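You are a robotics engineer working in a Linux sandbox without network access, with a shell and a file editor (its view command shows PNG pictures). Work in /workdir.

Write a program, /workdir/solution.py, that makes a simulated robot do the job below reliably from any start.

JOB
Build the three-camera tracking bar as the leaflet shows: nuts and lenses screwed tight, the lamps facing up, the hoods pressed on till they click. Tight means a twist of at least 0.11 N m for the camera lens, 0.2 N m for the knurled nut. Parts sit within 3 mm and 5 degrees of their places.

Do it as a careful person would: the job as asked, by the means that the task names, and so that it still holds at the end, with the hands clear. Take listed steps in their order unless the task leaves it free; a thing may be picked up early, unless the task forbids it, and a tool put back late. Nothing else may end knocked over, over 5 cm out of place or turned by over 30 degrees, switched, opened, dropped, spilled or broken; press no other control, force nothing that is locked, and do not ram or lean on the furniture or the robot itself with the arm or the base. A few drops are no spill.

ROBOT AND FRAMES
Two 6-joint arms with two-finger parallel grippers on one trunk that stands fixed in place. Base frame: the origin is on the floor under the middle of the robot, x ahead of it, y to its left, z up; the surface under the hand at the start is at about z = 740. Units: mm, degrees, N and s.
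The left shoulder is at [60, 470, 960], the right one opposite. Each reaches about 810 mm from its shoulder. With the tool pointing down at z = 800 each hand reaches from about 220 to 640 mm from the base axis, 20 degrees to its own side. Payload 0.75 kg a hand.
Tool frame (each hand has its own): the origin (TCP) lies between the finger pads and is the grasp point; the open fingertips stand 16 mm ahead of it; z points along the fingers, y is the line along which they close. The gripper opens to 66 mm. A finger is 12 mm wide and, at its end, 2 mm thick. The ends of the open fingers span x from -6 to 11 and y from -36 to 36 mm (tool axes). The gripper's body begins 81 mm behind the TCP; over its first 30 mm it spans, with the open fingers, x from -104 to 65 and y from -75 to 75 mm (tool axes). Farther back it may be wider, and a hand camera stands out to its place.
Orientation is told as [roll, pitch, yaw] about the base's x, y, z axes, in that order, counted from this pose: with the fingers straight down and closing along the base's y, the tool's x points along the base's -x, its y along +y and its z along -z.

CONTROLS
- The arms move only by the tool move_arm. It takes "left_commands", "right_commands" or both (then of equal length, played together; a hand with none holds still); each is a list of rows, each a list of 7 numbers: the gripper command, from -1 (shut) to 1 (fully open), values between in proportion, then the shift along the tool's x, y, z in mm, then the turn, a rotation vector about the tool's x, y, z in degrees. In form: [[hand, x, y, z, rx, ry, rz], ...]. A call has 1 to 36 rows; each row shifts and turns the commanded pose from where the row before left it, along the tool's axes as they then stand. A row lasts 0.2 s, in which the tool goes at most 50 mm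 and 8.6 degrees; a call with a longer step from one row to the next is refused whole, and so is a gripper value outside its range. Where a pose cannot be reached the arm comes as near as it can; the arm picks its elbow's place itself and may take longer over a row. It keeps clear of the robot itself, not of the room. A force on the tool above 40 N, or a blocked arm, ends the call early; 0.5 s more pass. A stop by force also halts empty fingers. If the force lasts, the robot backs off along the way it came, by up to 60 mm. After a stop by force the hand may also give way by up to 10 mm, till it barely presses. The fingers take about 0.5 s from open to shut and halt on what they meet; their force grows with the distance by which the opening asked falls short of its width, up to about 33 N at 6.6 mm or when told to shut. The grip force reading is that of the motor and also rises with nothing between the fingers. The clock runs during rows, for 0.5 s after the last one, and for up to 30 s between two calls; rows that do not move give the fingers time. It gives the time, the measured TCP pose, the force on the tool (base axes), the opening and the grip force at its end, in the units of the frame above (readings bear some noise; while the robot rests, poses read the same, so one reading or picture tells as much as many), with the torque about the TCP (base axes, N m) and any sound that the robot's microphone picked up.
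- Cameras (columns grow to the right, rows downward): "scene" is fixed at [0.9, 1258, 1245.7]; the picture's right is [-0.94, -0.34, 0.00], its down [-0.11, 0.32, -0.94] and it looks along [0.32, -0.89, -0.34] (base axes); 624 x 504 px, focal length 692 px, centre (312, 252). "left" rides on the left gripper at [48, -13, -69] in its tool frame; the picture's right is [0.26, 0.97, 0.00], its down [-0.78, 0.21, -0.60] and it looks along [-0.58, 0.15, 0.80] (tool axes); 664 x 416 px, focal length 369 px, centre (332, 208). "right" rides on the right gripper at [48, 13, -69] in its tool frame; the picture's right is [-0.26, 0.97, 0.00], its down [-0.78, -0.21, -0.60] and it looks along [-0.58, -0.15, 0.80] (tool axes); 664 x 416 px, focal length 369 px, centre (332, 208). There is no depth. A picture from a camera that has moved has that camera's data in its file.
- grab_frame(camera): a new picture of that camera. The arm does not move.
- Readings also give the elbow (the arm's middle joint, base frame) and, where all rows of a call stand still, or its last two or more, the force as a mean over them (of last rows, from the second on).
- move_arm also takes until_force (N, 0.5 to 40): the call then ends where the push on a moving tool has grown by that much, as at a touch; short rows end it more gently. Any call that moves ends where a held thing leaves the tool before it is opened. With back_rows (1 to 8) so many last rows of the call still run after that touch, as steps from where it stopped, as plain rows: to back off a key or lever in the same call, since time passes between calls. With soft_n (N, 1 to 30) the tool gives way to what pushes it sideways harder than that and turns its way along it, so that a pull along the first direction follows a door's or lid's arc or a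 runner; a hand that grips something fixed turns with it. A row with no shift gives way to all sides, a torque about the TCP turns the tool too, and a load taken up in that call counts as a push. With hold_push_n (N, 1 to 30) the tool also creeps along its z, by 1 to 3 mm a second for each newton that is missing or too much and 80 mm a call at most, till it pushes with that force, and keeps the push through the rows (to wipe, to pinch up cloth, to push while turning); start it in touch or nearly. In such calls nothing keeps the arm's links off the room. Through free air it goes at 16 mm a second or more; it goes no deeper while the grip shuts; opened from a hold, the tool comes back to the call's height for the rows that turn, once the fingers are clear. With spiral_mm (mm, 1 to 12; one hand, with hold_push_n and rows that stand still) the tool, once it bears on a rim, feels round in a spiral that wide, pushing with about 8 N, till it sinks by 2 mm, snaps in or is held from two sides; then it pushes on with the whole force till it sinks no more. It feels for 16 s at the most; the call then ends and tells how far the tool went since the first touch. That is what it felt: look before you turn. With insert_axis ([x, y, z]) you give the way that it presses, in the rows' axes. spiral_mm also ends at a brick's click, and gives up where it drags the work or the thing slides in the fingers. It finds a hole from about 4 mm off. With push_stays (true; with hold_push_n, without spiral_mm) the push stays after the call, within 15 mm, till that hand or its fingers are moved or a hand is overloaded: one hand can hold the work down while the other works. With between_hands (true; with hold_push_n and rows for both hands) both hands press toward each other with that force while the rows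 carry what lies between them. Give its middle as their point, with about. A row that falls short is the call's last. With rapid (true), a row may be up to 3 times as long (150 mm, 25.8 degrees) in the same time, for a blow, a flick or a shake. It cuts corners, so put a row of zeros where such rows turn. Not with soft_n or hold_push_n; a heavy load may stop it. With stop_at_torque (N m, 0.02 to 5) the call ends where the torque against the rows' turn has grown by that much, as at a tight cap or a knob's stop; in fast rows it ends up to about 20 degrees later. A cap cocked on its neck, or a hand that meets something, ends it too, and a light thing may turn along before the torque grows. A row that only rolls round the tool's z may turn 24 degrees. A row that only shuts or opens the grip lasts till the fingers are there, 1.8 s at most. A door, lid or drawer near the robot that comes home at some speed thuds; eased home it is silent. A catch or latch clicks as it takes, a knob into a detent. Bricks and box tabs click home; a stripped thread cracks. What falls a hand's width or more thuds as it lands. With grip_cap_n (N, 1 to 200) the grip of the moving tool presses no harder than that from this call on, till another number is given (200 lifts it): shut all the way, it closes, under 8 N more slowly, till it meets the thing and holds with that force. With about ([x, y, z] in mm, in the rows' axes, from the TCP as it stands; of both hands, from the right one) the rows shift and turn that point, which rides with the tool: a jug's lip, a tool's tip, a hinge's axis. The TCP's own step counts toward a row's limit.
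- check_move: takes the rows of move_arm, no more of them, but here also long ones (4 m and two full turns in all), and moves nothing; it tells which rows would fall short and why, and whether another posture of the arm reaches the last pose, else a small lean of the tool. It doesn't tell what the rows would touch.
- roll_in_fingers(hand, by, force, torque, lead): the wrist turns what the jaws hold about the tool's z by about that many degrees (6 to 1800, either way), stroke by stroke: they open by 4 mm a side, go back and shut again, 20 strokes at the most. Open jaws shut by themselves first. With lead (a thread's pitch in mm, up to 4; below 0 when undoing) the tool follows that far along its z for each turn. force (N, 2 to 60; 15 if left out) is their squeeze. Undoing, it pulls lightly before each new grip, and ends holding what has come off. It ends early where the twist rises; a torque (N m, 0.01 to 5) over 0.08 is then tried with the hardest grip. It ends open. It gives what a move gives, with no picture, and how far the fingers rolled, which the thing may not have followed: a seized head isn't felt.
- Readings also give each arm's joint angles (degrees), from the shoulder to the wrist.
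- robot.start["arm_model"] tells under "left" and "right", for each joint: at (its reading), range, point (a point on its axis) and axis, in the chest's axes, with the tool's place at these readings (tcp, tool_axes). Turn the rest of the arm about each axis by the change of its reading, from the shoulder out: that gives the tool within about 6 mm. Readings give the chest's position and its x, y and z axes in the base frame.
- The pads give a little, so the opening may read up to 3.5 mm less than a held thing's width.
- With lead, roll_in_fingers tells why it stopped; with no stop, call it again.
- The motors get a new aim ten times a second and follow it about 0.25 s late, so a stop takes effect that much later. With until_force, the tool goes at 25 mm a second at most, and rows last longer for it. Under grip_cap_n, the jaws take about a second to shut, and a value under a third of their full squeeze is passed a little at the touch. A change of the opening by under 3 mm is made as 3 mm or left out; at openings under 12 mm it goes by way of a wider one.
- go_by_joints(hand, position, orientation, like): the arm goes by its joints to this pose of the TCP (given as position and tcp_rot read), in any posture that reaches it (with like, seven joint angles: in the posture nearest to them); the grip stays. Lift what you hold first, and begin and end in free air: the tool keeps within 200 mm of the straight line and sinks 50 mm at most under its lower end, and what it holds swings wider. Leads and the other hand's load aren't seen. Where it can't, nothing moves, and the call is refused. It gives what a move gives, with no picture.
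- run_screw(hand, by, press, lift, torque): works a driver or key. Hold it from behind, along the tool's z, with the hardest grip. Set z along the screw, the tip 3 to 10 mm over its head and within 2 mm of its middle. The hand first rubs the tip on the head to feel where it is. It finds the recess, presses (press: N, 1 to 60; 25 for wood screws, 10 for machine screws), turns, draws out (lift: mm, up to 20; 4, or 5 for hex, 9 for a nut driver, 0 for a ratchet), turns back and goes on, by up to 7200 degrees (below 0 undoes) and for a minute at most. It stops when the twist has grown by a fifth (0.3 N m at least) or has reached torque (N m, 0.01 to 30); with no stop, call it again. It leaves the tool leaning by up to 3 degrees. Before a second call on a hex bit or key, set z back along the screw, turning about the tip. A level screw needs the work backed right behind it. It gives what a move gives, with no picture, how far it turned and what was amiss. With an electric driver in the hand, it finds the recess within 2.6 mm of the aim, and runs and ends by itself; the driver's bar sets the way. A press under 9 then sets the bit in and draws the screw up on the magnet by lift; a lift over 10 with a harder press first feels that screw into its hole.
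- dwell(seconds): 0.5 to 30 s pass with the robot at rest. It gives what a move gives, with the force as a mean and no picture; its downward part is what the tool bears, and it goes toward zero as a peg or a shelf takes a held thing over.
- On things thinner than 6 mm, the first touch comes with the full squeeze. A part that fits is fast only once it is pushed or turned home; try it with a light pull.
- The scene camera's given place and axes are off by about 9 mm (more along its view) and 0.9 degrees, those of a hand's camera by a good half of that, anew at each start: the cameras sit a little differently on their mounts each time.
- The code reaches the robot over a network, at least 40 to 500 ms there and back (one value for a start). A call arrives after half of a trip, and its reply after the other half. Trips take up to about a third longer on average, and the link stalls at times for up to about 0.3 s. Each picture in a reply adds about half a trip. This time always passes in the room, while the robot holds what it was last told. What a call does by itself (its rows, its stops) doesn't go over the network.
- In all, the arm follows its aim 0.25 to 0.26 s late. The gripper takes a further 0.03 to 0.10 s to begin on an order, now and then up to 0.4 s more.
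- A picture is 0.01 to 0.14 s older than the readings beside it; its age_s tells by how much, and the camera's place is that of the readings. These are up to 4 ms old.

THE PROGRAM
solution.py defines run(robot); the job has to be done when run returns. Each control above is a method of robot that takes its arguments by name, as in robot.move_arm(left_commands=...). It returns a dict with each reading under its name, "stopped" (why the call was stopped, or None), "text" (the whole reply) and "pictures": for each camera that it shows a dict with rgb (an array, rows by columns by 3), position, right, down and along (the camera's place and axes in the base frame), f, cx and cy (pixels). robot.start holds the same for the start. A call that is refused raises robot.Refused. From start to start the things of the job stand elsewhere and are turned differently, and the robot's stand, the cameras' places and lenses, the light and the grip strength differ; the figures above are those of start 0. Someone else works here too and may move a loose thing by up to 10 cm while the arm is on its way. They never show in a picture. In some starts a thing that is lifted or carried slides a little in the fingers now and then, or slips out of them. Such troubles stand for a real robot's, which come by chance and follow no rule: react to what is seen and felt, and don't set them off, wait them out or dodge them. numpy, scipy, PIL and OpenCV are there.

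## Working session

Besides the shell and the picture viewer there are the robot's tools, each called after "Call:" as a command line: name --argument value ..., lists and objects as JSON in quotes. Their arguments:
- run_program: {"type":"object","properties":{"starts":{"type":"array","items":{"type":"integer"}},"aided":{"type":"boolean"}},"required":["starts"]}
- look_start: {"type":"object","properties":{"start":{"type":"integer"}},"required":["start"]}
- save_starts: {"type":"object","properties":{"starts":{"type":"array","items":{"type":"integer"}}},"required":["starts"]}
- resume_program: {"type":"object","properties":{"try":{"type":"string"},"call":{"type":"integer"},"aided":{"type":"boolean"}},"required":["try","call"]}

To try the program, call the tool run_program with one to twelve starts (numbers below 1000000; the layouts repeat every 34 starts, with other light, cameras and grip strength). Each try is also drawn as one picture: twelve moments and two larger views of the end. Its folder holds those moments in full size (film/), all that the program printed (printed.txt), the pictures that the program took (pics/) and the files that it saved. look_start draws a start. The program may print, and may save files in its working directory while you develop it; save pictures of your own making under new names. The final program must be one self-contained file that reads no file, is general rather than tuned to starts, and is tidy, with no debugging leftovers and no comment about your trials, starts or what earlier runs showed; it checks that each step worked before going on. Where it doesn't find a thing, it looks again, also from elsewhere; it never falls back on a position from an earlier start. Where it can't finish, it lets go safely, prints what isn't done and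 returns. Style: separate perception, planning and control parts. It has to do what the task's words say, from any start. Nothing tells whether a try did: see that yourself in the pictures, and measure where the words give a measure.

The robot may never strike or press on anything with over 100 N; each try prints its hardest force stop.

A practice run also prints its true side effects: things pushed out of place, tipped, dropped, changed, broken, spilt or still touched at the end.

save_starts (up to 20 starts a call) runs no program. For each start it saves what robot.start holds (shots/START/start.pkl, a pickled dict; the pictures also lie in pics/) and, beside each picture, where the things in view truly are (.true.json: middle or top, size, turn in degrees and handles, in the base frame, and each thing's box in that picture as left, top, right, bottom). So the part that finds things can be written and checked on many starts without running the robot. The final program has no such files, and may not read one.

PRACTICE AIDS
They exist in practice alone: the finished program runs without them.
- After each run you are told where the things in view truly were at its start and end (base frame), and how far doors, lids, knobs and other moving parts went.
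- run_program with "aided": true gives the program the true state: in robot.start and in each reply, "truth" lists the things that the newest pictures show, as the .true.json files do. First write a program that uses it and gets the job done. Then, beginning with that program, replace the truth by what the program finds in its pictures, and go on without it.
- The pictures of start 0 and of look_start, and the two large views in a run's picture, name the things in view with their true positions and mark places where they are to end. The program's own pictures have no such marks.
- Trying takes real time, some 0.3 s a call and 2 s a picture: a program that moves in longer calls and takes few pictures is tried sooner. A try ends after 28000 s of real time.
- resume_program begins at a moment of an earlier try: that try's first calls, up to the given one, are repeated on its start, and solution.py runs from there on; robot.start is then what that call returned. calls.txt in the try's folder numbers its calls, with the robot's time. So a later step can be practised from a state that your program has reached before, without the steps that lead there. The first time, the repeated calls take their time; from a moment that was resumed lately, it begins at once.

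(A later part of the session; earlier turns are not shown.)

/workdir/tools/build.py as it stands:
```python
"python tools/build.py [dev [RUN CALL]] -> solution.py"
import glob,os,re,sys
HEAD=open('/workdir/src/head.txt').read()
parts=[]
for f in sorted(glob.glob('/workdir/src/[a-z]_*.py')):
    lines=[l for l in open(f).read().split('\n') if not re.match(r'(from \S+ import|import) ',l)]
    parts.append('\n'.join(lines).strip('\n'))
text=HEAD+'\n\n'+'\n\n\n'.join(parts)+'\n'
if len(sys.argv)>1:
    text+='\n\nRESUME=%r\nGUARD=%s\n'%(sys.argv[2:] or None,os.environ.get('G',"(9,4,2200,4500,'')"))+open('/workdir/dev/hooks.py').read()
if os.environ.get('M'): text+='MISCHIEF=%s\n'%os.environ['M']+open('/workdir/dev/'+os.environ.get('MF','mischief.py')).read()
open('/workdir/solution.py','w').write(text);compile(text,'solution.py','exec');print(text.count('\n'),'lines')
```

```bash
cd /workdir; ls src backup; wc -l src/*; diff -ru backup/c14b src | head -400
```

```text
backup:
c10
c12a
c12b
c13a
c13b
c14a
c14b
c6
c7
c8
c8b
c9a
g_arm_old.py
solution_036.py
src_c4

src:
__pycache__
a_geometry.py
b_kinematics.py
c_vision.py
d_parts.py
e_finding.py
f_world.py
g_plan.py
h_arm.py
head.txt
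i_skills.py
j_job.py
      0 src/__pycache__
    117 src/a_geometry.py
     93 src/b_kinematics.py
    365 src/c_vision.py
    188 src/d_parts.py
    227 src/e_finding.py
    283 src/f_world.py
    543 src/g_plan.py
    255 src/h_arm.py
     14 src/head.txt
    347 src/i_skills.py
    178 src/j_job.py
   2610 total
Only in src: __pycache__
diff -ru backup/c14b/d_parts.py src/d_parts.py
--- backup/c14b/d_parts.py	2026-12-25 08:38:57.129430683 +0000
+++ src/d_parts.py	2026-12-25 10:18:01.873878059 +0000
@@ -171,10 +171,10 @@
         """A pose with the top and foot of its body exchanged."""
         return pose @ frame(turn_about(Y, 180), (self.height - self.boss) * Z)
 
-    def attitudes(self, tilts):
+    def attitudes(self, tilts, step=45):
         """Rotations that sample the ways in which it can have these tilts."""
         return [turn_about(Z, yaw) @ turn_about(Y, tilt) for tilt in tilts
-                for yaw in (range(0, 360, 45) if tilt % 180 else range(0, max(self.period, 1), 30))]
+                for yaw in (range(0, 360, step) if tilt % 180 else range(0, max(self.period, 1), 30))]
 
 
 CHASSIS = Kind("chassis", 1, chassis_shape(), red, 68.6, 15, 12.5, period=180)
diff -ru backup/c14b/e_finding.py src/e_finding.py
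--- backup/c14b/e_finding.py	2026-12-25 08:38:57.129450493 +0000
+++ src/e_finding.py	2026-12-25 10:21:29.020987552 +0000
@@ -84,11 +84,23 @@
 
 
 def find_small(picture, kind, wanted, hidden_by):
-    """Fits a part of this kind, resting on the table as such parts do, to each patch of its colour."""
+    """Fits a part of this kind, resting on the table as such parts do, to each patch of its colour.
+
+    A near part shows large, so it takes more guesses, fits that reach farther, and a second pass.
+    """
+    def fitted(guess, slide=14, **options):
+        return sight(picture, kind.shape, guess, spread((8, 8, 2), (0.4, 0.4, 25)), np.eye(3), slide, hidden_by, **options)
+
+    def worth(fit):
+        return merit(picture, kind, fit) * min(fit.share, 0.7)
+
     for _, place, patch in patches(picture, kind, kind.colour(picture) & wanted, TABLE):
-        fit = max((sight(picture, kind.shape, kind.resting(place, rotation), spread((8, 8, 2), (0.4, 0.4, 25)),
-                         slide=14, hidden_by=hidden_by) for rotation in kind.attitudes(kind.tilts)),
-                  key=lambda fit: merit(picture, kind, fit) * min(fit.share, 0.7))
+        fits = [fitted(kind.resting(place, rotation)) for rotation in kind.attitudes(kind.tilts)]
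+        if np.linalg.norm(place - picture.pose[:3, 3]) < CLOSE + 40:
+            fits += [fitted(kind.resting(place, rotation), 20, reaches=(18, 12, 8, 5, 3, 3))
+                     for rotation in kind.attitudes(kind.tilts, 24)]
+            fits += [fitted(moved(fit.pose, rise * Z), 4) for fit in sorted(fits, key=worth)[-2:] for rise in (-2, 0, 2)]
+        fit = max(fits, key=worth)
         if fit.support > GOOD_SUPPORT and fit.share > 0.6 and stands_out(picture, kind, fit, patch, wanted):
             yield fit
 
diff -ru backup/c14b/g_plan.py src/g_plan.py
--- backup/c14b/g_plan.py	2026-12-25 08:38:57.129500233 +0000
+++ src/g_plan.py	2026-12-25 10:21:29.023451112 +0000
@@ -78,6 +78,7 @@
 UPRIGHT_SPAN = 581.0                 # how far from the shoulder the hand can stand upright over the bar
 LEANS = (0, 10, 20, 30, 40, 50)
 RIGHTING_LEANS = (-40, -30, -20, 0, 20, 45)
+BETWEEN_FINGERS, PAST_FINGERS = (-0.33, 0.08, 0.94), (-0.74, 0.17, 0.65)     # lines of sight, in the left tool's frame
 
 # What the long things are dragged by: measures for the fingers, and the pose at the +x end.
 POCKET = Kind("pocket", 0, None, None, 41.7, 19.7, 12.5, period=180), frame(turn_about(Z, 90), (160, 0, 0))
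@@ -100,15 +101,18 @@
     return np.vstack([finger_spheres(opening), list(body), camera, (0, 0, -170, 60), (0, 0, -230, 60)])
 
 
-def part_spheres(part, held):
-    points = part.shape.points[::2]
-    return np.c_[carry(held, points), np.zeros(len(points))]
+def load_spheres(arm):
+    """Spheres for the hand as it is now, and for what it carries."""
+    if not arm.load:
+        return hand_spheres(arm, max(arm.grip, arm.opening))
+    points = carry(arm.held, arm.load.shape.points[::2])
+    return np.vstack([hand_spheres(arm, arm.opening), np.c_[points, np.zeros(len(points))]])
 
 
-def view_pose(arm, target, distance, yaw, lean):
-    """The tool's pose from which the hand camera sees the target between the fingers."""
+def view_pose(arm, target, distance, yaw, lean, line=BETWEEN_FINGERS):
+    """The tool's pose from which the hand camera sees the target along that line."""
     rotation = hand_axes(yaw, lean)
-    way = rotation @ unit((-0.33, 0.08 * arm.sign, 0.94))
+    way = rotation @ unit(np.multiply(line, (1, arm.sign, 1)))
     return frame(rotation, target - distance * way - rotation @ arm.calibration.mount[:3, 3])
 
 
@@ -514,6 +518,14 @@
                 break
         return arm, tool
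 
+    def approaches(self, arm, tool):
+        """The poses to look from before a part is set down: one that shows the spot past the fingers, and one over it."""
+        spot, yaw, spheres = arm.load.at(tool @ arm.held).middle, heading(tool[:3, 1]) - 90, load_spheres(arm)
+        views = [view_pose(arm, spot, distance, yaw, lean, PAST_FINGERS)
+                 for distance, lean in itertools.product((185, 215), (0, -10, 10)) if not arm.load.kind.long]
+        views = [view for view in views if view[2, 3] > TABLE + 55 and self.possible(arm, view, spheres, arm.load, 15)]
+        return views[:1] + [moved(tool, 25 * Z)]
+
     def list_views(self, arm, picture):
         """Lists where this arm can look from and which cells it then sees, given one of its pictures."""
         for x, y, away, lean in itertools.product((320, 430, 540, 660), (-30, 120, 270, 410, 540), (-30, 30), (-15, 5, 25)):
diff -ru backup/c14b/i_skills.py src/i_skills.py
--- backup/c14b/i_skills.py	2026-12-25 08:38:57.129548193 +0000
+++ src/i_skills.py	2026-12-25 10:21:29.024796621 +0000
@@ -69,10 +69,7 @@
         joints = arm.posture(goal)
         if joints is None:
             raise Setback("a pose is out of reach")
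-        spheres = hand_spheres(arm, arm.opening if arm.load else max(arm.grip, arm.opening))
-        if arm.load:
-            spheres = np.vstack([spheres, part_spheres(arm.load, arm.held)])
-        postures = self.planner.route(arm, goal, joints, spheres, arm.load)
+        postures = self.planner.route(arm, goal, joints, load_spheres(arm), arm.load)
         path = arm.line(arm.joints, arm.calibration.tool(postures[0])) if (postures[0] != arm.joints).any() else []
         for start, end in zip(postures, postures[1:]):
             path += arm.arc(start, end, CARRYING_SHIFT if arm.load else ROW_SHIFT)
@@ -130,14 +127,18 @@
         arm.glide(arm.pose @ shift(z=-STAND_OFF), speed=20)
 
     def put_down(self, arm, tool):
-        """Sets the part on the table under this pose, where a light push also lays it flat."""
-        part = arm.load
+        """Sets the part on the table under this pose, if it and the opening fingers are seen to have room there.
+
+        A light push also lays it flat.
+        """
+        part, spheres = arm.load, hand_spheres(arm, self.grasp.opening)
         spot = part.at(tool @ arm.held).middle
-        self.travel(arm, moved(tool, 25 * Z))
-        self.look(arm)
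-        tool = resting_tool(part, arm.held, tool[:3, :3], spot)
-        if not self.planner.is_free(part.at(tool @ arm.held), 3):
-            raise Setback(f"the place for the {part.kind.name} is not free")
+        for pose in self.planner.approaches(arm, tool):
+            self.travel(arm, pose)
+            self.look(arm)
+            tool = resting_tool(part, arm.held, tool[:3, :3], spot)
+            if not self.planner.is_free(part.at(tool @ arm.held), 3) or self.planner.room(tool, spheres, part) < 0:
+                raise Setback(f"the place for the {part.kind.name} is not free")
         arm.glide(tool, speed=5, free=False)
         arm.press(3)
         self.let_go(arm)wc: src/__pycache__: Is a directory
```

```bash
cd /workdir; G="(9,5,2400,9000,'lens')" python tools/build.py dev 047_start248 198; grep -n RESUME solution.py | head; cat dev/m1.py; awk 'length>124' src/*.py | wc -l; sed -n 185,215p runs/047_start248/calls.txt
```

```text
2752 lines
2613:RESUME=['047_start248', '198']
2741:        if RESUME:
2744:            job=U(open(f'/workdir/runs/{RESUME[0]}/state/{RESUME[1]}.pkl','rb')).load();_D.job=job;_D.n=int(RESUME[1])
"regression: replay every STEP-th look; report errors, losses, flips and wrong things vs truth"
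from lab import *
pat,step=sys.argv[1],int(sys.argv[2]);runs=sys.argv[3:];cnt=0;T0=time.process_time();slow=[]
for run in runs:
    for n in looks(run,pat)[::step]:
        j0,*_=looked(run,n);b=[(t.kind.name,t.middle.round(),round(t.tilt)) for t in j0.world.things]
        t0=time.process_time();job,arm,needed,s,err,fits=replay(run,n);dt=time.process_time()-t0;cnt+=1
        if dt>2.5: slow.append((run[-2:],n,round(dt,1)))
        w=job.world;msg=[]
        if err: msg.append('ERR '+err)
        if len(w.things)<len(b): msg.append('LOST '+str([x[0] for x in b if not any(t.kind.name==x[0] and np.linalg.norm(t.middle-x[1])<20 for t in w.things)]))
        for t in w.parts:
            T=truth_of(job,t)
            if t.fresh and t.fit is not None and T:
                d=np.linalg.norm(t.middle-T['centre']);e=abs(t.tilt-T['tilt'])
                if t.kind is HOOD: e=min(e,abs(180-e))
                if d>14 or e>12: msg.append(f"BAD {t.kind.name} d{d:.0f} tilt {t.tilt:.0f}/{T['tilt']} sup {t.fit.support:.2f} dist {t.fit.distance:.0f}")
        if msg: print(run[4:],n,msg,flush=True)
print(cnt,'looks',round((time.process_time()-T0)/cnt,2),'s each; slow',slow)
0
185 347.2 s move_arm
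186 348.6 s move_arm
187 348.7 s grab_frame
188 350.4 s move_arm
189 351.6 s move_arm
190 352.7 s move_arm
191 354.3 s move_arm
192 355.9 s move_arm
193 357.5 s move_arm
194 357.5 s grab_frame
195 359.2 s move_arm
196 360.4 s move_arm
197 362.4 s move_arm
198 362.4 s grab_frame
199 367.6 s move_arm
200 370.6 s move_arm
201 370.7 s grab_frame
202 374.5 s move_arm
203 375.9 s move_arm
204 377.0 s move_arm
205 378.8 s move_arm
206 380.8 s move_arm
207 385.7 s move_arm
208 385.8 s grab_frame
209 389.0 s move_arm
210 390.6 s move_arm
211 391.6 s move_arm
212 392.9 s move_arm
213 394.9 s move_arm
214 395.0 s grab_frame
215 400.7 s move_arm
```

```bash
cd /workdir; cat dev/hooks.py; cat src/j_job.py
```

```text
# ---- development hooks (not part of the final program) ----
import pickle as _pk, time as _time, traceback as _tb, os as _os
np.set_printoptions(precision=1,suppress=True,linewidth=220)
class _D: f=None;n=0;t=0;truth=[];pic=0;job=None;reply=None;t0=_time.time()
def say(*a):
    _D.f=_D.f or open('out.txt','w');print(*a,file=_D.f,flush=True)
class _Robot:
    def __init__(s,r): s.r=r;s.start=r.start;s.Refused=r.Refused
    def __getattr__(s,n):
        def f(**k):
            _D.n+=1;r=getattr(s.r,n)(**k);_D.t=r.get('t',_D.t)
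            if n=='grab_frame': _D.truth=r.get('truth') or [];_os.makedirs('looks',exist_ok=True);_pk.dump((r['pictures'][k['camera']],_D.truth),open(f'looks/s{_D.n}.pkl','wb'))
            else: _D.reply=r
            h=[l for l in r['text'].split('\n') if l.startswith('heard')]
            h+=[l[:200] for l in r['text'].split('\n') if 'out of reach' in l]
            if h or r.get('stopped'): say('      !!',_D.n,h,(r.get('stopped') or '')[:100])
            return r
        return f
def _tr(thing):
    k=thing.kind.name.split()[-1];c=[t for t in _D.truth if t['name'].split()[-1]==k]
    if not c or thing.pose is None: return None
    return min(c,key=lambda t:np.linalg.norm(np.array(t['centre'][:2])-thing.middle[:2]))
def _desc(thing):
    if thing.pose is None: return thing.kind.name+' lost'
    t=_tr(thing);s=f"{thing.kind.name.split()[-1]}{'' if thing.fresh else '(stale)'} s{getattr(thing,'support',0):.2f} {thing.middle} y{heading(thing.pose[:3,2 if thing.lying else 0]):.1f} t{thing.tilt:.1f}"
    return s+(f" |T {t['centre']} y{t['yaw']} t{t['tilt']}" if t else '')
def _snap(pic,tag,things):
    _D.pic+=1;im=(255*(pic.colour[...,::-1]*.72).clip(0,1)**.7).astype('uint8').copy();back=inverse(pic.pose)
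    for th in things:
        if th.pose is None: continue
        e=Edges(pic,th.shape,back@th.pose,[(s,back@p) for s,p in _D.job.world.in_front(pic,th)])
        for p in e.pixels: cv2.circle(im,tuple(np.round(p*16).astype(int)),8,(0,255,255) if th.fresh else (255,0,255),-1,cv2.LINE_AA,4)
    cv2.putText(im,f'{_D.n} {tag}',(4,16),0,.55,(255,0,0),2);cv2.imwrite(f'd{_D.n:04d}.jpg',im)
def _wrap(cls,name,before=None,after=None):
    old=getattr(cls,name)
    def new(s,*a,**k):
        if before: before(s,*a,**k)
        r=old(s,*a,**k)
        if after: after(s,r,*a,**k)
        return r
    setattr(cls,name,new)
_notice=World.notice
def _n(w,pic,held=None):
    before=list(w.things);_notice(w,pic,held);_D.last=pic
    for t in before:
        if t not in w.things: say('    - gone',_desc(t))
    for t in w.things:
        if t not in before: say('    + new',_desc(t))
World.notice=_n
_sight=sight
def sight(picture,shape,guess,*a,**k):
    f=_sight(picture,shape,guess,*a,**k);_D.fits.append((f.pose,f.support));return f
_D.fits=[]
_look=Skills.look
def _l(s,arm,*needed):
    _D.fits=[];_D.last=None;_os.makedirs('looks',exist_ok=True);v,s.planner.views=s.planner.views,[]
    with open(f'looks/{_D.n+1}.pkl','wb') as f: _P(f).dump((_D.job,arm,needed))
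    s.planner.views=v
    try: _look(s,arm,*needed)
    finally:
        if _D.last is not None:
            for t in s.world.things:
                t.support=next((v for p,v in _D.fits if p is t.pose),0)
            H=s.holder;shown=list(dict.fromkeys([*needed,*([arm.load] if arm.load else [])]))
            say(f'    look {_D.n} {arm.side[0]}',' ; '.join(map(_desc,shown)))
            b=s.world.bar
            for t in shown:
                if t is not b and b in shown and b.pose is not None:
                    r=inverse(b.pose)@t.pose;T,B=_tr(t),_tr(b);x=''
                    if T and B:
                        d=np.array(T['centre'])-B['centre'];x=f"T {b.pose[:3,:3].T[:2,:2]@d[:2]} {T['foot_top_z'][0]-740}"
                    say('         rel',r[:3,3],f'tilt {angle_between(r[:3,2],Z):.1f} yaw {wrap(heading(r[:3,0]),t.kind.period or 1e-3):.2f}',x,*(['held',H.held[:3,3],f'open {H.opening}'] if H and t is H.load else []))
            _snap(_D.last,_tb.extract_stack()[-2].name,s.world.things)
Skills.look=_l
def _force(a): return np.array(_D.reply[a.side+'_ft_force'])
_wrap(Skills,'make',lambda s,m:say(f'  MOVE {m.grasp.arm.side} {m.grasp.thing.kind.name} {m.grasp.thing.middle} lean {m.grasp.lean} twist {m.grasp.twist} yaw {heading(m.grasp.planned[:3,1])-90:.0f} ->',('slot',m.slot.x) if m.slot else 'drag' if m.drags else 'down',m.grasp.thing.at(m.tool@m.grasp.held).middle,f'yaw {heading(m.tool[:3,1])-90:.0f}'))
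_wrap(Skills,'take',after=lambda s,r,g:say('    taken open',g.arm.opening,'off',step_of(inverse(g.tool())@g.arm.pose)[:3],'F',_force(g.arm)))
_wrap(Skills,'fasten',lambda s,p,slot:say('  FASTEN',p.kind.name,slot.x))
def _h(a):
    b=_D.job.world.bar
    return (inverse(b.pose)@a.pose@(a.held if a.load else np.eye(4)))[:3,3] if b.pose is not None else ''
_wrap(Arm,'press',lambda a,f:setattr(_D,'h',_h(a)),lambda a,r,f:say(f'      press {f}',_D.h,'->',_h(a),'F',_force(a)))
_wrap(Arm,'wiggle',after=lambda a,r,g,f,rad,l:say(f'      wiggle {rad} ->',_h(a),'F',_force(a)))
def _sk(a,*x): _D.tr=[_h(a)]
_wrap(Arm,'sink',_sk,lambda a,r,g,st,f:(say(f'      sink {r}',*_D.tr,'F',_force(a)),setattr(_D,'tr',None)))
_D.tr=None
_wrap(Arm,'ease_to',after=lambda a,*x:_D.tr is not None and _D.tr.append(_h(a)))
_J=open('joints.txt','w')
def _send(a,r,steps,aim,**k):
    st=[f.name for f in _tb.extract_stack() if f.name not in('new','_send','send','play','follow','run','_run','build','<module>','_l')][-3:]
    _J.write(f"{_D.n} {a.side[0]} {'.'.join(st):32s} n{len(steps)} q {np.array2string(np.degrees(a.joints),precision=2)} lead {np.array2string(np.degrees(aim-a.joints),precision=2)} p {a.pose[:3,3]} F {_force(a)} o {a.opening}\n");_J.flush()
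_wrap(Arm,'send',after=_send)
_wrap(Arm,'settle',lambda a,*x,**k:setattr(_D,'n0',_D.n),lambda a,r,g,*x,**k:say(f'      settle {_D.n-_D.n0} calls',a.pose[:3,3]-g[:3,3]))
def _r(a,r,angle,*x,**k):
    if angle>0: say(f'      stroke {a.roll:.0f} stop {r} twist {a.twist:.2f}',_h(a),'F',_force(a),a.opening)
    elif angle>-STROKE: _D.tw.append((round(float(a.twist),2),a.opening))
_D.tw=[]
_wrap(Arm,'roll_to',after=_r)
_wrap(Skills,'tighten',lambda *a:setattr(_D,'tw',[]),lambda s,r,a,slot,fr:say(f'      tighten {r:.2f} idle',np.array2string(fr,precision=2),'net',[round(x[0]-y,2) for x,y in zip(_D.tw,fr.tolist())],[x[1] for x in _D.tw],_h(a)))
_wrap(Arm,'close',lambda a,*x:setattr(_D,'h',_h(a)),lambda a,r,*x:x and say('      close',_D.h,'->',_h(a),a.opening))
_SHARED={k.name:k for k in (CHASSIS,COVER,*SMALL_KINDS)};_SHARED.update({k.name+'.s':k.shape for k in list(_SHARED.values())})
class _P(_pk.Pickler):
    def persistent_id(s,o):
        if isinstance(o,_Robot): return 'robot'
        if isinstance(o,type) and globals().get(o.__name__) is o and o.__module__==Job.__module__: return 'class '+o.__name__
        return next((k for k,v in _SHARED.items() if v is o),None) if isinstance(o,(Kind,Shape)) else None
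def _adv(job,slots):
    say(f'== call {_D.n} t {_D.t:.0f} real {_time.time()-_D.t0:.0f} step {slots[0].kind.name} x{len(slots)} missing',[k.name for k in job.world.missing()])
    _os.makedirs('state',exist_ok=True)
    with open(f'state/{_D.n}.pkl','wb') as f: _P(f).dump(job)
    if _D.n>GUARD[2] or _time.time()-_D.t0>GUARD[3] or _os.path.exists('/workdir/STOP') or slots[0].kind.name==GUARD[4]: raise _Abort
_wrap(Job,'advance',_adv)
class _Abort(BaseException): pass
_D.sb=0;_D.row=0
def _rec(j):
    say('  SETBACK',_tb.format_exc().strip().split('\n')[-1][:200]);_D.sb+=1;_D.row+=1
    if _D.sb>=GUARD[0] or _D.row>=GUARD[1]: raise _Abort
_wrap(Job,'recover',_rec)
_wrap(Job,'record',lambda *a:setattr(_D,'row',0))
def _cal(j,r):
    for a in j.rig.arms: say('cal',a.side,len(a.calibration.finger_fits),[(f.count,round(f.support,2),p) for _,f,p in a.calibration.sightings],np.degrees(a.calibration.offsets),a.calibration.values[6:9])
_wrap(Job,'calibrate',after=_cal)
_run=run
def run(robot):
    robot=_Robot(robot)
    try:
        if RESUME:
            class U(_pk.Unpickler):
                def persistent_load(s,k): return robot if k=='robot' else globals()[k[6:]] if k.startswith('class ') else _SHARED[k]
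            job=U(open(f'/workdir/runs/{RESUME[0]}/state/{RESUME[1]}.pkl','rb')).load();_D.job=job;_D.n=int(RESUME[1])
            for a,b in zip(sum(job.steps,[]),sum(leaflet(),[])): a.__dict__.update({**b.__dict__,'turned':a.turned})
            Job.__init__=lambda s,r:setattr(s,'__dict__',job.__dict__);Job.calibrate=lambda s:None
        else: _wrap(Job,'__init__',after=lambda j,r,x:setattr(_D,'job',j))
        _run(robot)
    except _Abort: say('ABORT');print('dev abort')
    except BaseException:
        say(_tb.format_exc());raise
    finally: say(f'END calls {_D.n} t {_D.t:.0f} real {_time.time()-_D.t0:.0f}')
from i_skills import *
# ======================================================================================
# The job
# ======================================================================================

PATIENCE = 30            # views without finding anything new
MOVES_PER_SLOT = 24


class Stuck(Exception):
    """The job can't be finished."""


class Calibrator:
    """Learns each arm's errors from its finger tips and from unlike views of the chassis."""

    def __init__(self, planner, skills):
        self.planner, self.skills = planner, skills
        self.middle, self.moves = None, 0        # where the chassis was seen last, and how often it has been moved
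        self.kept = []                           # each picture with its arm and joint angles

    def run(self):
        """Calibrates the arms, and returns the pictures taken for it with their true places."""
        for arm in self.planner.arms:
            self.survey(arm)
        calibrate([arm.calibration for arm in self.planner.arms])
        return [picture.placed(arm.calibration.tool(joints) @ arm.calibration.mount) for arm, joints, picture in self.kept]

    def survey(self, arm):
        sightings = arm.calibration.sightings
        for number in range(15):
            if number >= 5 and len(sightings) >= 4:
                break
            guess = np.array([490, (0, 180, -180)[number % 3], TABLE + 10])
            tool = self.planner.calibration_view(arm, guess if self.middle is None else self.middle,
                                                 number % 5 if sightings else 4 * (number % 2))
            if tool is not None:
                try:
                    self.skills.travel(arm, tool)
                except Setback as setback:
                    print(f"Looking from here instead: {setback}.")
                self.learn(arm, arm.look())
        if not (sightings and arm.calibration.finger_fits):
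            raise Stuck(f"the {arm.side} camera finds no chassis")
        self.planner.list_views(arm, self.kept[-1][2])

    def learn(self, arm, picture):
        calibration = arm.calibration
        if len(calibration.finger_fits) < 3:
            calibration.finger_fits += filter(None, [find_fingers(picture, calibration.given_mount, arm.opening)])
            calibrate([calibration])
            picture.free = ~picture.placed(arm.pose @ calibration.mount).covered(finger_hulls(arm.pose, arm.opening), 5)
        fit = find_chassis(picture)
        if fit and fit.count > 250:
            seen = (picture.pose @ fit.pose)[:3, 3] + 10 * Z
            self.moves += bool(calibration.sightings and np.linalg.norm(seen - self.middle) > 30)
            calibration.sightings.append((arm.joints, fit, self.moves))
            calibrate([calibration])
            self.middle = (arm.pose @ calibration.mount @ fit.pose)[:3, 3] + 10 * Z
        self.kept.append((arm, arm.joints, picture))


class Job:
    """Works through the leaflet's steps, and chooses each move from the state of the table."""

    def __init__(self, robot):
        self.rig, self.world = Rig(robot), World()
        self.planner = Planner(self.world, self.rig.arms)
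        self.skills = Skills(self.rig, self.world, self.planner)
        self.steps, self.views_left, self.surveys_left = leaflet(), PATIENCE, 2

    def calibrate(self):
        for picture in Calibrator(self.planner, self.skills).run():
            self.world.notice(picture)

    def build(self):
        for slots in self.steps:
            self.world.open_slots, moves = [slot for slot in slots if slot not in self.world.fitted], 0
            while self.world.open_slots:
                try:
                    moves += self.advance(self.world.open_slots)
                except Setback as setback:
                    moves += 1
                    print(f"Trying anew: {setback}.")
                    self.recover()
                if moves > MOVES_PER_SLOT * (len(slots) + 1):
                    raise Stuck("too many tries")

    def recover(self):
        for arm in self.rig.arms:
            try:
                self.skills.recover(arm)
            except Setback as setback:
                print(f"While getting the {arm.side} hand clear: {setback}.")

    def advance(self, slots):
        """Does the next thing that the state of the table calls for. Returns the number of moves made."""
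        world, planner, skills, kind = self.world, self.planner, self.skills, slots[0].kind
        bar, holder = world.bar, skills.holder
        placed = [(part, slot) for slot in slots for part in world.loose(kind)
                  if world.has_bar and slot.holds(bar, part) and not slot.perches(bar, part)]
        if holder and world.has_bar:
            skills.put_down(holder, planner.stowing(skills.grasp, holder.held))
        elif placed and not placed[0][1].grip:
            self.record(*placed[0])
        elif placed and planner.bar_goal() is None:
            skills.fasten(*placed[0])
            self.record(*placed[0])
        elif world.missing() and self.views_left:
            self.search()
            return 0
        elif not (world.has_bar and world.loose(kind)):
            raise Stuck(f"no {kind.name if world.has_bar else 'chassis'} is found")
        elif unsure := [part for part in world.strays if part.seen_from > CLOSE and not part.kind.long]:
            unsure[0].seen_from = CLOSE
            skills.view(*planner.close_view(unsure[0]))
        elif (goal := planner.bar_goal()) is not None:
            self.make(planner.dragging(bar, goal))
        else:
            self.make(planner.fetching(slots))
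        self.views_left = PATIENCE
        return 1

    def search(self):
        known = len(self.world.things)
        self.views_left -= 1
        self.skills.view(*self.planner.best_view(self.world.unsearched))
        if len(self.world.things) > known:
            self.views_left = max(self.views_left, PATIENCE // 2)

    def record(self, part, slot):
        self.world.fit(part, slot)
        self.rig.clicked, self.planner.failed, self.planner.used_spots = False, [], []

    def make(self, move):
        if move is None:
            return self.survey_anew()
        self.planner.failed.append(move.grasp)
        self.skills.make(move)
        self.planner.failed.pop()
        self.planner.used_spots.append((move.tool @ move.grasp.held)[:3, 3])

    def survey_anew(self):
        """No move seems possible, which may be a mistake of sight: forgets where the loose parts are."""
        if not self.surveys_left:
            raise Stuck("no part can be taken as the things lie")
        self.surveys_left -= 1
        for part in list(self.world.parts):
            self.world.lose(part)

    def withdraw(self, arm):
        """Sets down what a hand holds, and takes the hand away from the work."""
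        for _ in range(3):
            try:
                if arm.load:
                    self.skills.put_down(arm, self.planner.stowing(self.skills.grasp, arm.held))
                return self.skills.park(arm)
            except Setback as setback:
                print(f"While taking the {arm.side} hand away: {setback}.")
                self.recover()

    def finish(self):
        """Leaves the hands empty and clear, and tells what isn't done."""
        for arm in self.rig.arms:
            self.withdraw(arm)
        left = [slot.kind.name for slots in self.steps for slot in slots if slot not in self.world.fitted]
        print("Not fitted: " + ", ".join(left) + "." if left else "The tracking bar is built.")


def run(robot):
    job = Job(robot)
    try:
        job.calibrate()
        job.build()
    except Exception as reason:          # whatever ends the job early, the hands have to end empty and clear
        print(f"Giving up: {reason}.")
        job.recover()
    job.finish()
```

```bash
cd /workdir/dev; (nohup sh -c "python m1.py '' 9 047_start238 046_start230 > /tmp/m1_new.txt 2>&1; SRC=/workdir/backup/c14b python m1.py '' 9 047_start238 046_start230 > /tmp/m1_old.txt 2>&1" >/dev/null 2>&1 &) ; cd ..; ls runs/047_start248/state | sort -n | tr '\n' ' '; grep -n "== call 198" -A60 runs/047_start248/out.txt | cut -c1-220
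```

```text
22.pkl 25.pkl 28.pkl 31.pkl 33.pkl 36.pkl 50.pkl 77.pkl 117.pkl 143.pkl 154.pkl 167.pkl 170.pkl 198.pkl 214.pkl 225.pkl 227.pkl 229.pkl 232.pkl 235.pkl 237.pkl 240.pkl 242.pkl 245.pkl 248.pkl 251.pkl 254.pkl 256.pkl 258.pkl 261.pkl 263.pkl 266.pkl 269.pkl 271.pkl 274.pkl 277.pkl 279.pkl 282.pkl 284.pkl 287.pkl 290.pkl 292.pkl 295.pkl 297.pkl 300.pkl 302.pkl 319.pkl 322.pkl 325.pkl 328.pkl 331.pkl 334.pkl 336.pkl 338.pkl 341.pkl 343.pkl 346.pkl 349.pkl 351.pkl 354.pkl 357.pkl 359.pkl 362.pkl 365.pkl 368.pkl 370.pkl 372.pkl 374.pkl 377.pkl 379.pkl 381.pkl 384.pkl 387.pkl 390.pkl 393.pkl 395.pkl 397.pkl 400.pkl 420.pkl 423.pkl 426.pkl 429.pkl 432.pkl 434.pkl 436.pkl 438.pkl 441.pkl 444.pkl 447.pkl 449.pkl 452.pkl 454.pkl 457.pkl 460.pkl 462.pkl 465.pkl 467.pkl 469.pkl 472.pkl 475.pkl 478.pkl 480.pkl 483.pkl 486.pkl 489.pkl 491.pkl 494.pkl 496.pkl 498.pkl 500.pkl 517.pkl 520.pkl 522.pkl 525.pkl 528.pkl 531.pkl 533.pkl 536.pkl 538.pkl 540.pkl 543.pkl 545.pkl 548.pkl 550.pkl 553.pkl 555.pkl 557.pkl 560.pkl 562.pkl 564.pkl 567.pkl 570.pkl 573.pkl 576.pkl 578.pkl 580.pkl 583.pkl 585.pkl 587.pkl 589.pkl 592.pkl 604.pkl 623.pkl 625.pkl 627.pkl 630.pkl 632.pkl 635.pkl 638.pkl 641.pkl 643.pkl 646.pkl 649.pkl 652.pkl 654.pkl 657.pkl 660.pkl 663.pkl 666.pkl 669.pkl 672.pkl 675.pkl 677.pkl 679.pkl 681.pkl 684.pkl 686.pkl 688.pkl 690.pkl 693.pkl 696.pkl 699.pkl 701.pkl 727.pkl 827.pkl 830.pkl 832.pkl 835.pkl 838.pkl 841.pkl 843.pkl 845.pkl 848.pkl 851.pkl 854.pkl 856.pkl 858.pkl 861.pkl 864.pkl 867.pkl 869.pkl 872.pkl 875.pkl 877.pkl 880.pkl 882.pkl 884.pkl 886.pkl 888.pkl 891.pkl 894.pkl 897.pkl 900.pkl 903.pkl 906.pkl 934.pkl 1031.pkl 1034.pkl 1037.pkl 1040.pkl 1042.pkl 1045.pkl 1048.pkl 1051.pkl 1054.pkl 1057.pkl 1060.pkl 1062.pkl 1065.pkl 1068.pkl 1070.pkl 1073.pkl 1075.pkl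 1077.pkl 1080.pkl 1082.pkl 1085.pkl 1087.pkl 1090.pkl 1093.pkl 1096.pkl 1098.pkl 1101.pkl 1104.pkl 1107.pkl 1110.pkl 1113.pkl 1131.pkl 1133.pkl 1136.pkl 1138.pkl 1140.pkl 1143.pkl 1145.pkl 1147.pkl 1150.pkl 1153.pkl 1156.pkl 1159.pkl 1162.pkl 1164.pkl 1166.pkl 1168.pkl 1171.pkl 1173.pkl 1176.pkl 1179.pkl 1182.pkl 1184.pkl 1187.pkl 1189.pkl 1191.pkl 1194.pkl 1196.pkl 1198.pkl 1200.pkl 1202.pkl 1204.pkl 1228.pkl 1301.pkl 1304.pkl 1307.pkl 1309.pkl 1311.pkl 1313.pkl 1316.pkl 1318.pkl 1320.pkl 1323.pkl 1326.pkl 1329.pkl 1332.pkl 1334.pkl 1337.pkl 1339.pkl 1342.pkl 1345.pkl 1347.pkl 1350.pkl 1353.pkl 1355.pkl 1357.pkl 1359.pkl 1362.pkl 1364.pkl 1367.pkl 1370.pkl 1373.pkl 1376.pkl 1379.pkl 1397.pkl 1399.pkl 1401.pkl 1404.pkl 1407.pkl 1410.pkl 1413.pkl 1416.pkl 1419.pkl 1422.pkl 1425.pkl 1428.pkl 1431.pkl 1433.pkl 1436.pkl 1439.pkl 1442.pkl 1445.pkl 1448.pkl 1450.pkl 1452.pkl 1454.pkl 1456.pkl 1458.pkl 1461.pkl 1464.pkl 1467.pkl 1470.pkl 1473.pkl 1475.pkl 1478.pkl 1503.pkl 1577.pkl 1579.pkl 1582.pkl 1585.pkl 1587.pkl 1589.pkl 1592.pkl 1595.pkl 1597.pkl 1600.pkl 1602.pkl 1604.pkl 1607.pkl 1610.pkl 1613.pkl 1616.pkl 1618.pkl 1621.pkl 1623.pkl 1626.pkl 1629.pkl 1631.pkl 1633.pkl 1635.pkl 1638.pkl 1640.pkl 1642.pkl 1644.pkl 1646.pkl 1648.pkl 1651.pkl 142:== call 198 t 362 real 519 step cover x1 missing []
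143:== call 198 t 362 real 519 step nut x2 missing []
144-  MOVE left nut [300.3 160.  748.2] lean 0 twist 0 yaw -45 -> down [345.3  -0.  748. ] yaw -60
145-    look 201 l nut s0.00 [301.1 161.2 748. ] y4.9 t0.1 |T [301.0, 167.0, 748.0] y117.0 t0
146-      settle 1 calls [-0.5  0.4 -1.1]
147-      sink True [200.8 131.4  24. ] [202.5 132.4  19.1] F [-2.8  1.8  2.7]
148-    taken open 25.2 off [1.7 0.8 2.5] F [-1.9  1.5  2.6]
149-    look 208 l nut s0.90 [346.7  -0.4 773.6] y-9.8 t1.2 |T [350.0, 5.0, 774.0] y103.0 t1
150-      press 3 [39.1 86.6  0.6] -> [38.7 86.4  0.6] F [-2.   3.8  8.6]
151-      !! 213 ['heard: thud, thud'] 
152-    look 214 l 
153-== call 214 t 395 real 552 step nut x2 missing []
154-  MOVE right nut [345.9  -0.8 747.5] lean 0 twist 0 yaw 60 -> ('slot', -80.0) [ 434.8 -119.2  798.3] yaw 0
155-    look 217 r nut s0.00 [347.3  -1.8 747.2] y-10.2 t0.0 |T [349.0, 5.0, 748.0] y102.0 t0
156-      settle 4 calls [-0.9 -1.2 -1.2]
157-      sink True [41.6 86.8 21.9] [42.5 86.  20.6] F [-5.8 -9.1  3.4]
158-    taken open 25.5 off [ 0.4  0.1 -0.6] F [-1.9 -4.2  3.8]
159-      !! 225 [] stopped in row 7 (right hand): the held thing left the tool; the commanded pose is now the measured 
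160-  SETBACK <run_path>.Setback: stopped in row 7 (right hand): the held thing left the tool; the commanded pose is now the measured one
161-== call 225 t 420 real 580 step nut x2 missing ['nut']
162-    - gone lens(stale) s0.00 [312.4  85.1 753.9] y150.2 t90.0 |T [166.0, -43.0, 60.0] y-148.0 t90
163-    + new nut s0.00 [363.2   2.5 750. ] y34.3 t89.3 |T [367.0, 8.0, 754.0] y124.0 t90
164-    look 227 r 
165-== call 227 t 424 real 592 step nut x2 missing ['lens']
166-    look 229 r 
167-== call 229 t 433 real 603 step nut x2 missing ['lens']
168-    look 232 l 
169-== call 232 t 444 real 614 step nut x2 missing ['lens']
170-    look 235 r 
171-== call 235 t 451 real 625 step nut x2 missing ['lens']
172-    look 237 r 
173-== call 237 t 457 real 637 step nut x2 missing ['lens']
174-    look 240 l 
175-== call 240 t 466 real 649 step nut x2 missing ['lens']
176-    look 242 l 
177-== call 242 t 473 real 660 step nut x2 missing ['lens']
178-    look 245 r 
179-== call 245 t 483 real 672 step nut x2 missing ['lens']
180-    look 248 l 
181-== call 248 t 492 real 684 step nut x2 missing ['lens']
182-    look 251 r 
183-== call 251 t 504 real 696 step nut x2 missing ['lens']
184-    look 254 l 
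185-== call 254 t 514 real 708 step nut x2 missing ['lens']
186-    look 256 l 
187-== call 256 t 518 real 714 step nut x2 missing ['lens']
188-    look 258 l 
189-== call 258 t 524 real 723 step nut x2 missing ['lens']
190-    look 261 r 
191-== call 261 t 536 real 736 step nut x2 missing ['lens']
192-    look 263 r 
193-== call 263 t 541 real 745 step nut x2 missing ['lens']
194-    look 266 l 
195-== call 266 t 551 real 756 step nut x2 missing ['lens']
196-    - gone ring(stale) s0.00 [ 354.7 -486.9  744.4] y8.0 t0.0 |T [368.0, -483.0, 745.0] y55.0 t0
197-    - gone ring(stale) s0.00 [ 432.9 -542.5  743.7] y4.8 t0.0 |T [446.0, -536.0, 745.0] y108.0 t0
198-    + new ring s0.00 [ 362.7 -489.   745.1] y-5.8 t0.0 |T [368.0, -483.0, 745.0] y55.0 t0
199-    + new ring s0.00 [ 441.5 -542.7  745.2] y1.0 t0.0 |T [446.0, -536.0, 745.0] y108.0 t0
200-    look 269 r 
201-== call 269 t 560 real 766 step nut x2 missing ['lens']
202-    look 271 r 
203-== call 271 t 564 real 773 step nut x2 missing ['lens']
```

Call:
resume_program --try "047_start248" --call 198 --aided true

```text
start 248: the program ran to its end; ended at 936 s after 294 calls; force stops 0; side effects: none; picture: runs/048_start248/film.png
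truly, at the start (base frame, mm): tracker chassis middle [453.0, -36.0, 770.0], turned -93.0 degrees; tracker cover middle [596.0, -70.0, 758.0], turned -94.0 degrees; tracker camera middle [610.0, 188.0, 758.0], turned 145.0 degrees; lamp ring middle [446.0, -536.0, 745.0], turned 108.0 degrees; tracker camera middle [469.0, 270.0, 758.0], turned -113.0 degrees; lamp ring middle [320.0, -344.0, 745.0], turned -154.0 degrees; tracker camera middle [357.0, -52.0, 758.0], turned 41.0 degrees; lamp ring middle [368.0, -483.0, 745.0], turned 55.0 degrees; camera lens middle [314.0, 93.0, 754.0], turned 151.0 degrees; lens hood middle [474.0, -338.0, 758.0], turned -17.0 degrees; camera lens middle [384.0, 292.0, 754.0], turned -5.0 degrees; lens hood middle [323.0, -156.0, 758.0], turned -107.0 degrees; camera lens middle [358.0, 405.0, 754.0], turned 32.0 degrees; lens hood middle [524.0, -434.0, 758.0], turned -147.0 degrees; knurled nut middle [367.0, 198.0, 748.0], turned -84.0 degrees; knurled nut middle [301.0, 167.0, 748.0], turned 117.0 degrees
truly, at the end (base frame, mm): tracker chassis middle [438.0, -31.0, 770.0], turned -89.0 degrees; tracker cover middle [438.0, -32.0, 769.0], turned -89.0 degrees; tracker camera middle [434.0, 128.0, 769.0], turned -179.0 degrees; lamp ring middle [446.0, -536.0, 745.0], turned 108.0 degrees; tracker camera middle [438.0, -31.0, 769.0], turned -179.0 degrees; tracker camera middle [441.0, -191.0, 769.0], turned 1.0 degrees; lamp ring middle [368.0, -483.0, 745.0], turned 55.0 degrees; camera lens middle [311.0, -1.0, 754.0], turned 21.0 degrees; lens hood middle [474.0, -338.0, 758.0], turned -17.0 degrees; camera lens middle [384.0, 292.0, 754.0], turned -5.0 degrees; lens hood middle [323.0, -156.0, 758.0], turned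 -107.0 degrees; camera lens middle [358.0, 405.0, 754.0], turned 32.0 degrees; lens hood middle [524.0, -434.0, 758.0], turned -147.0 degrees; knurled nut middle [436.0, 49.0, 792.0], turned -61.0 degrees; knurled nut middle [439.0, -111.0, 792.0], turned 72.0 degrees; tracker leaflet middle [774.0, -29.0, 873.0], turned -88.0 degrees
Trying anew: the place for the nut is not free.
Trying anew: stopped in row 7 (right hand): the held thing left the tool; the commanded pose is now the measured one.
While getting the right hand clear: the nut has slipped out of the fingers.
dev abort
```

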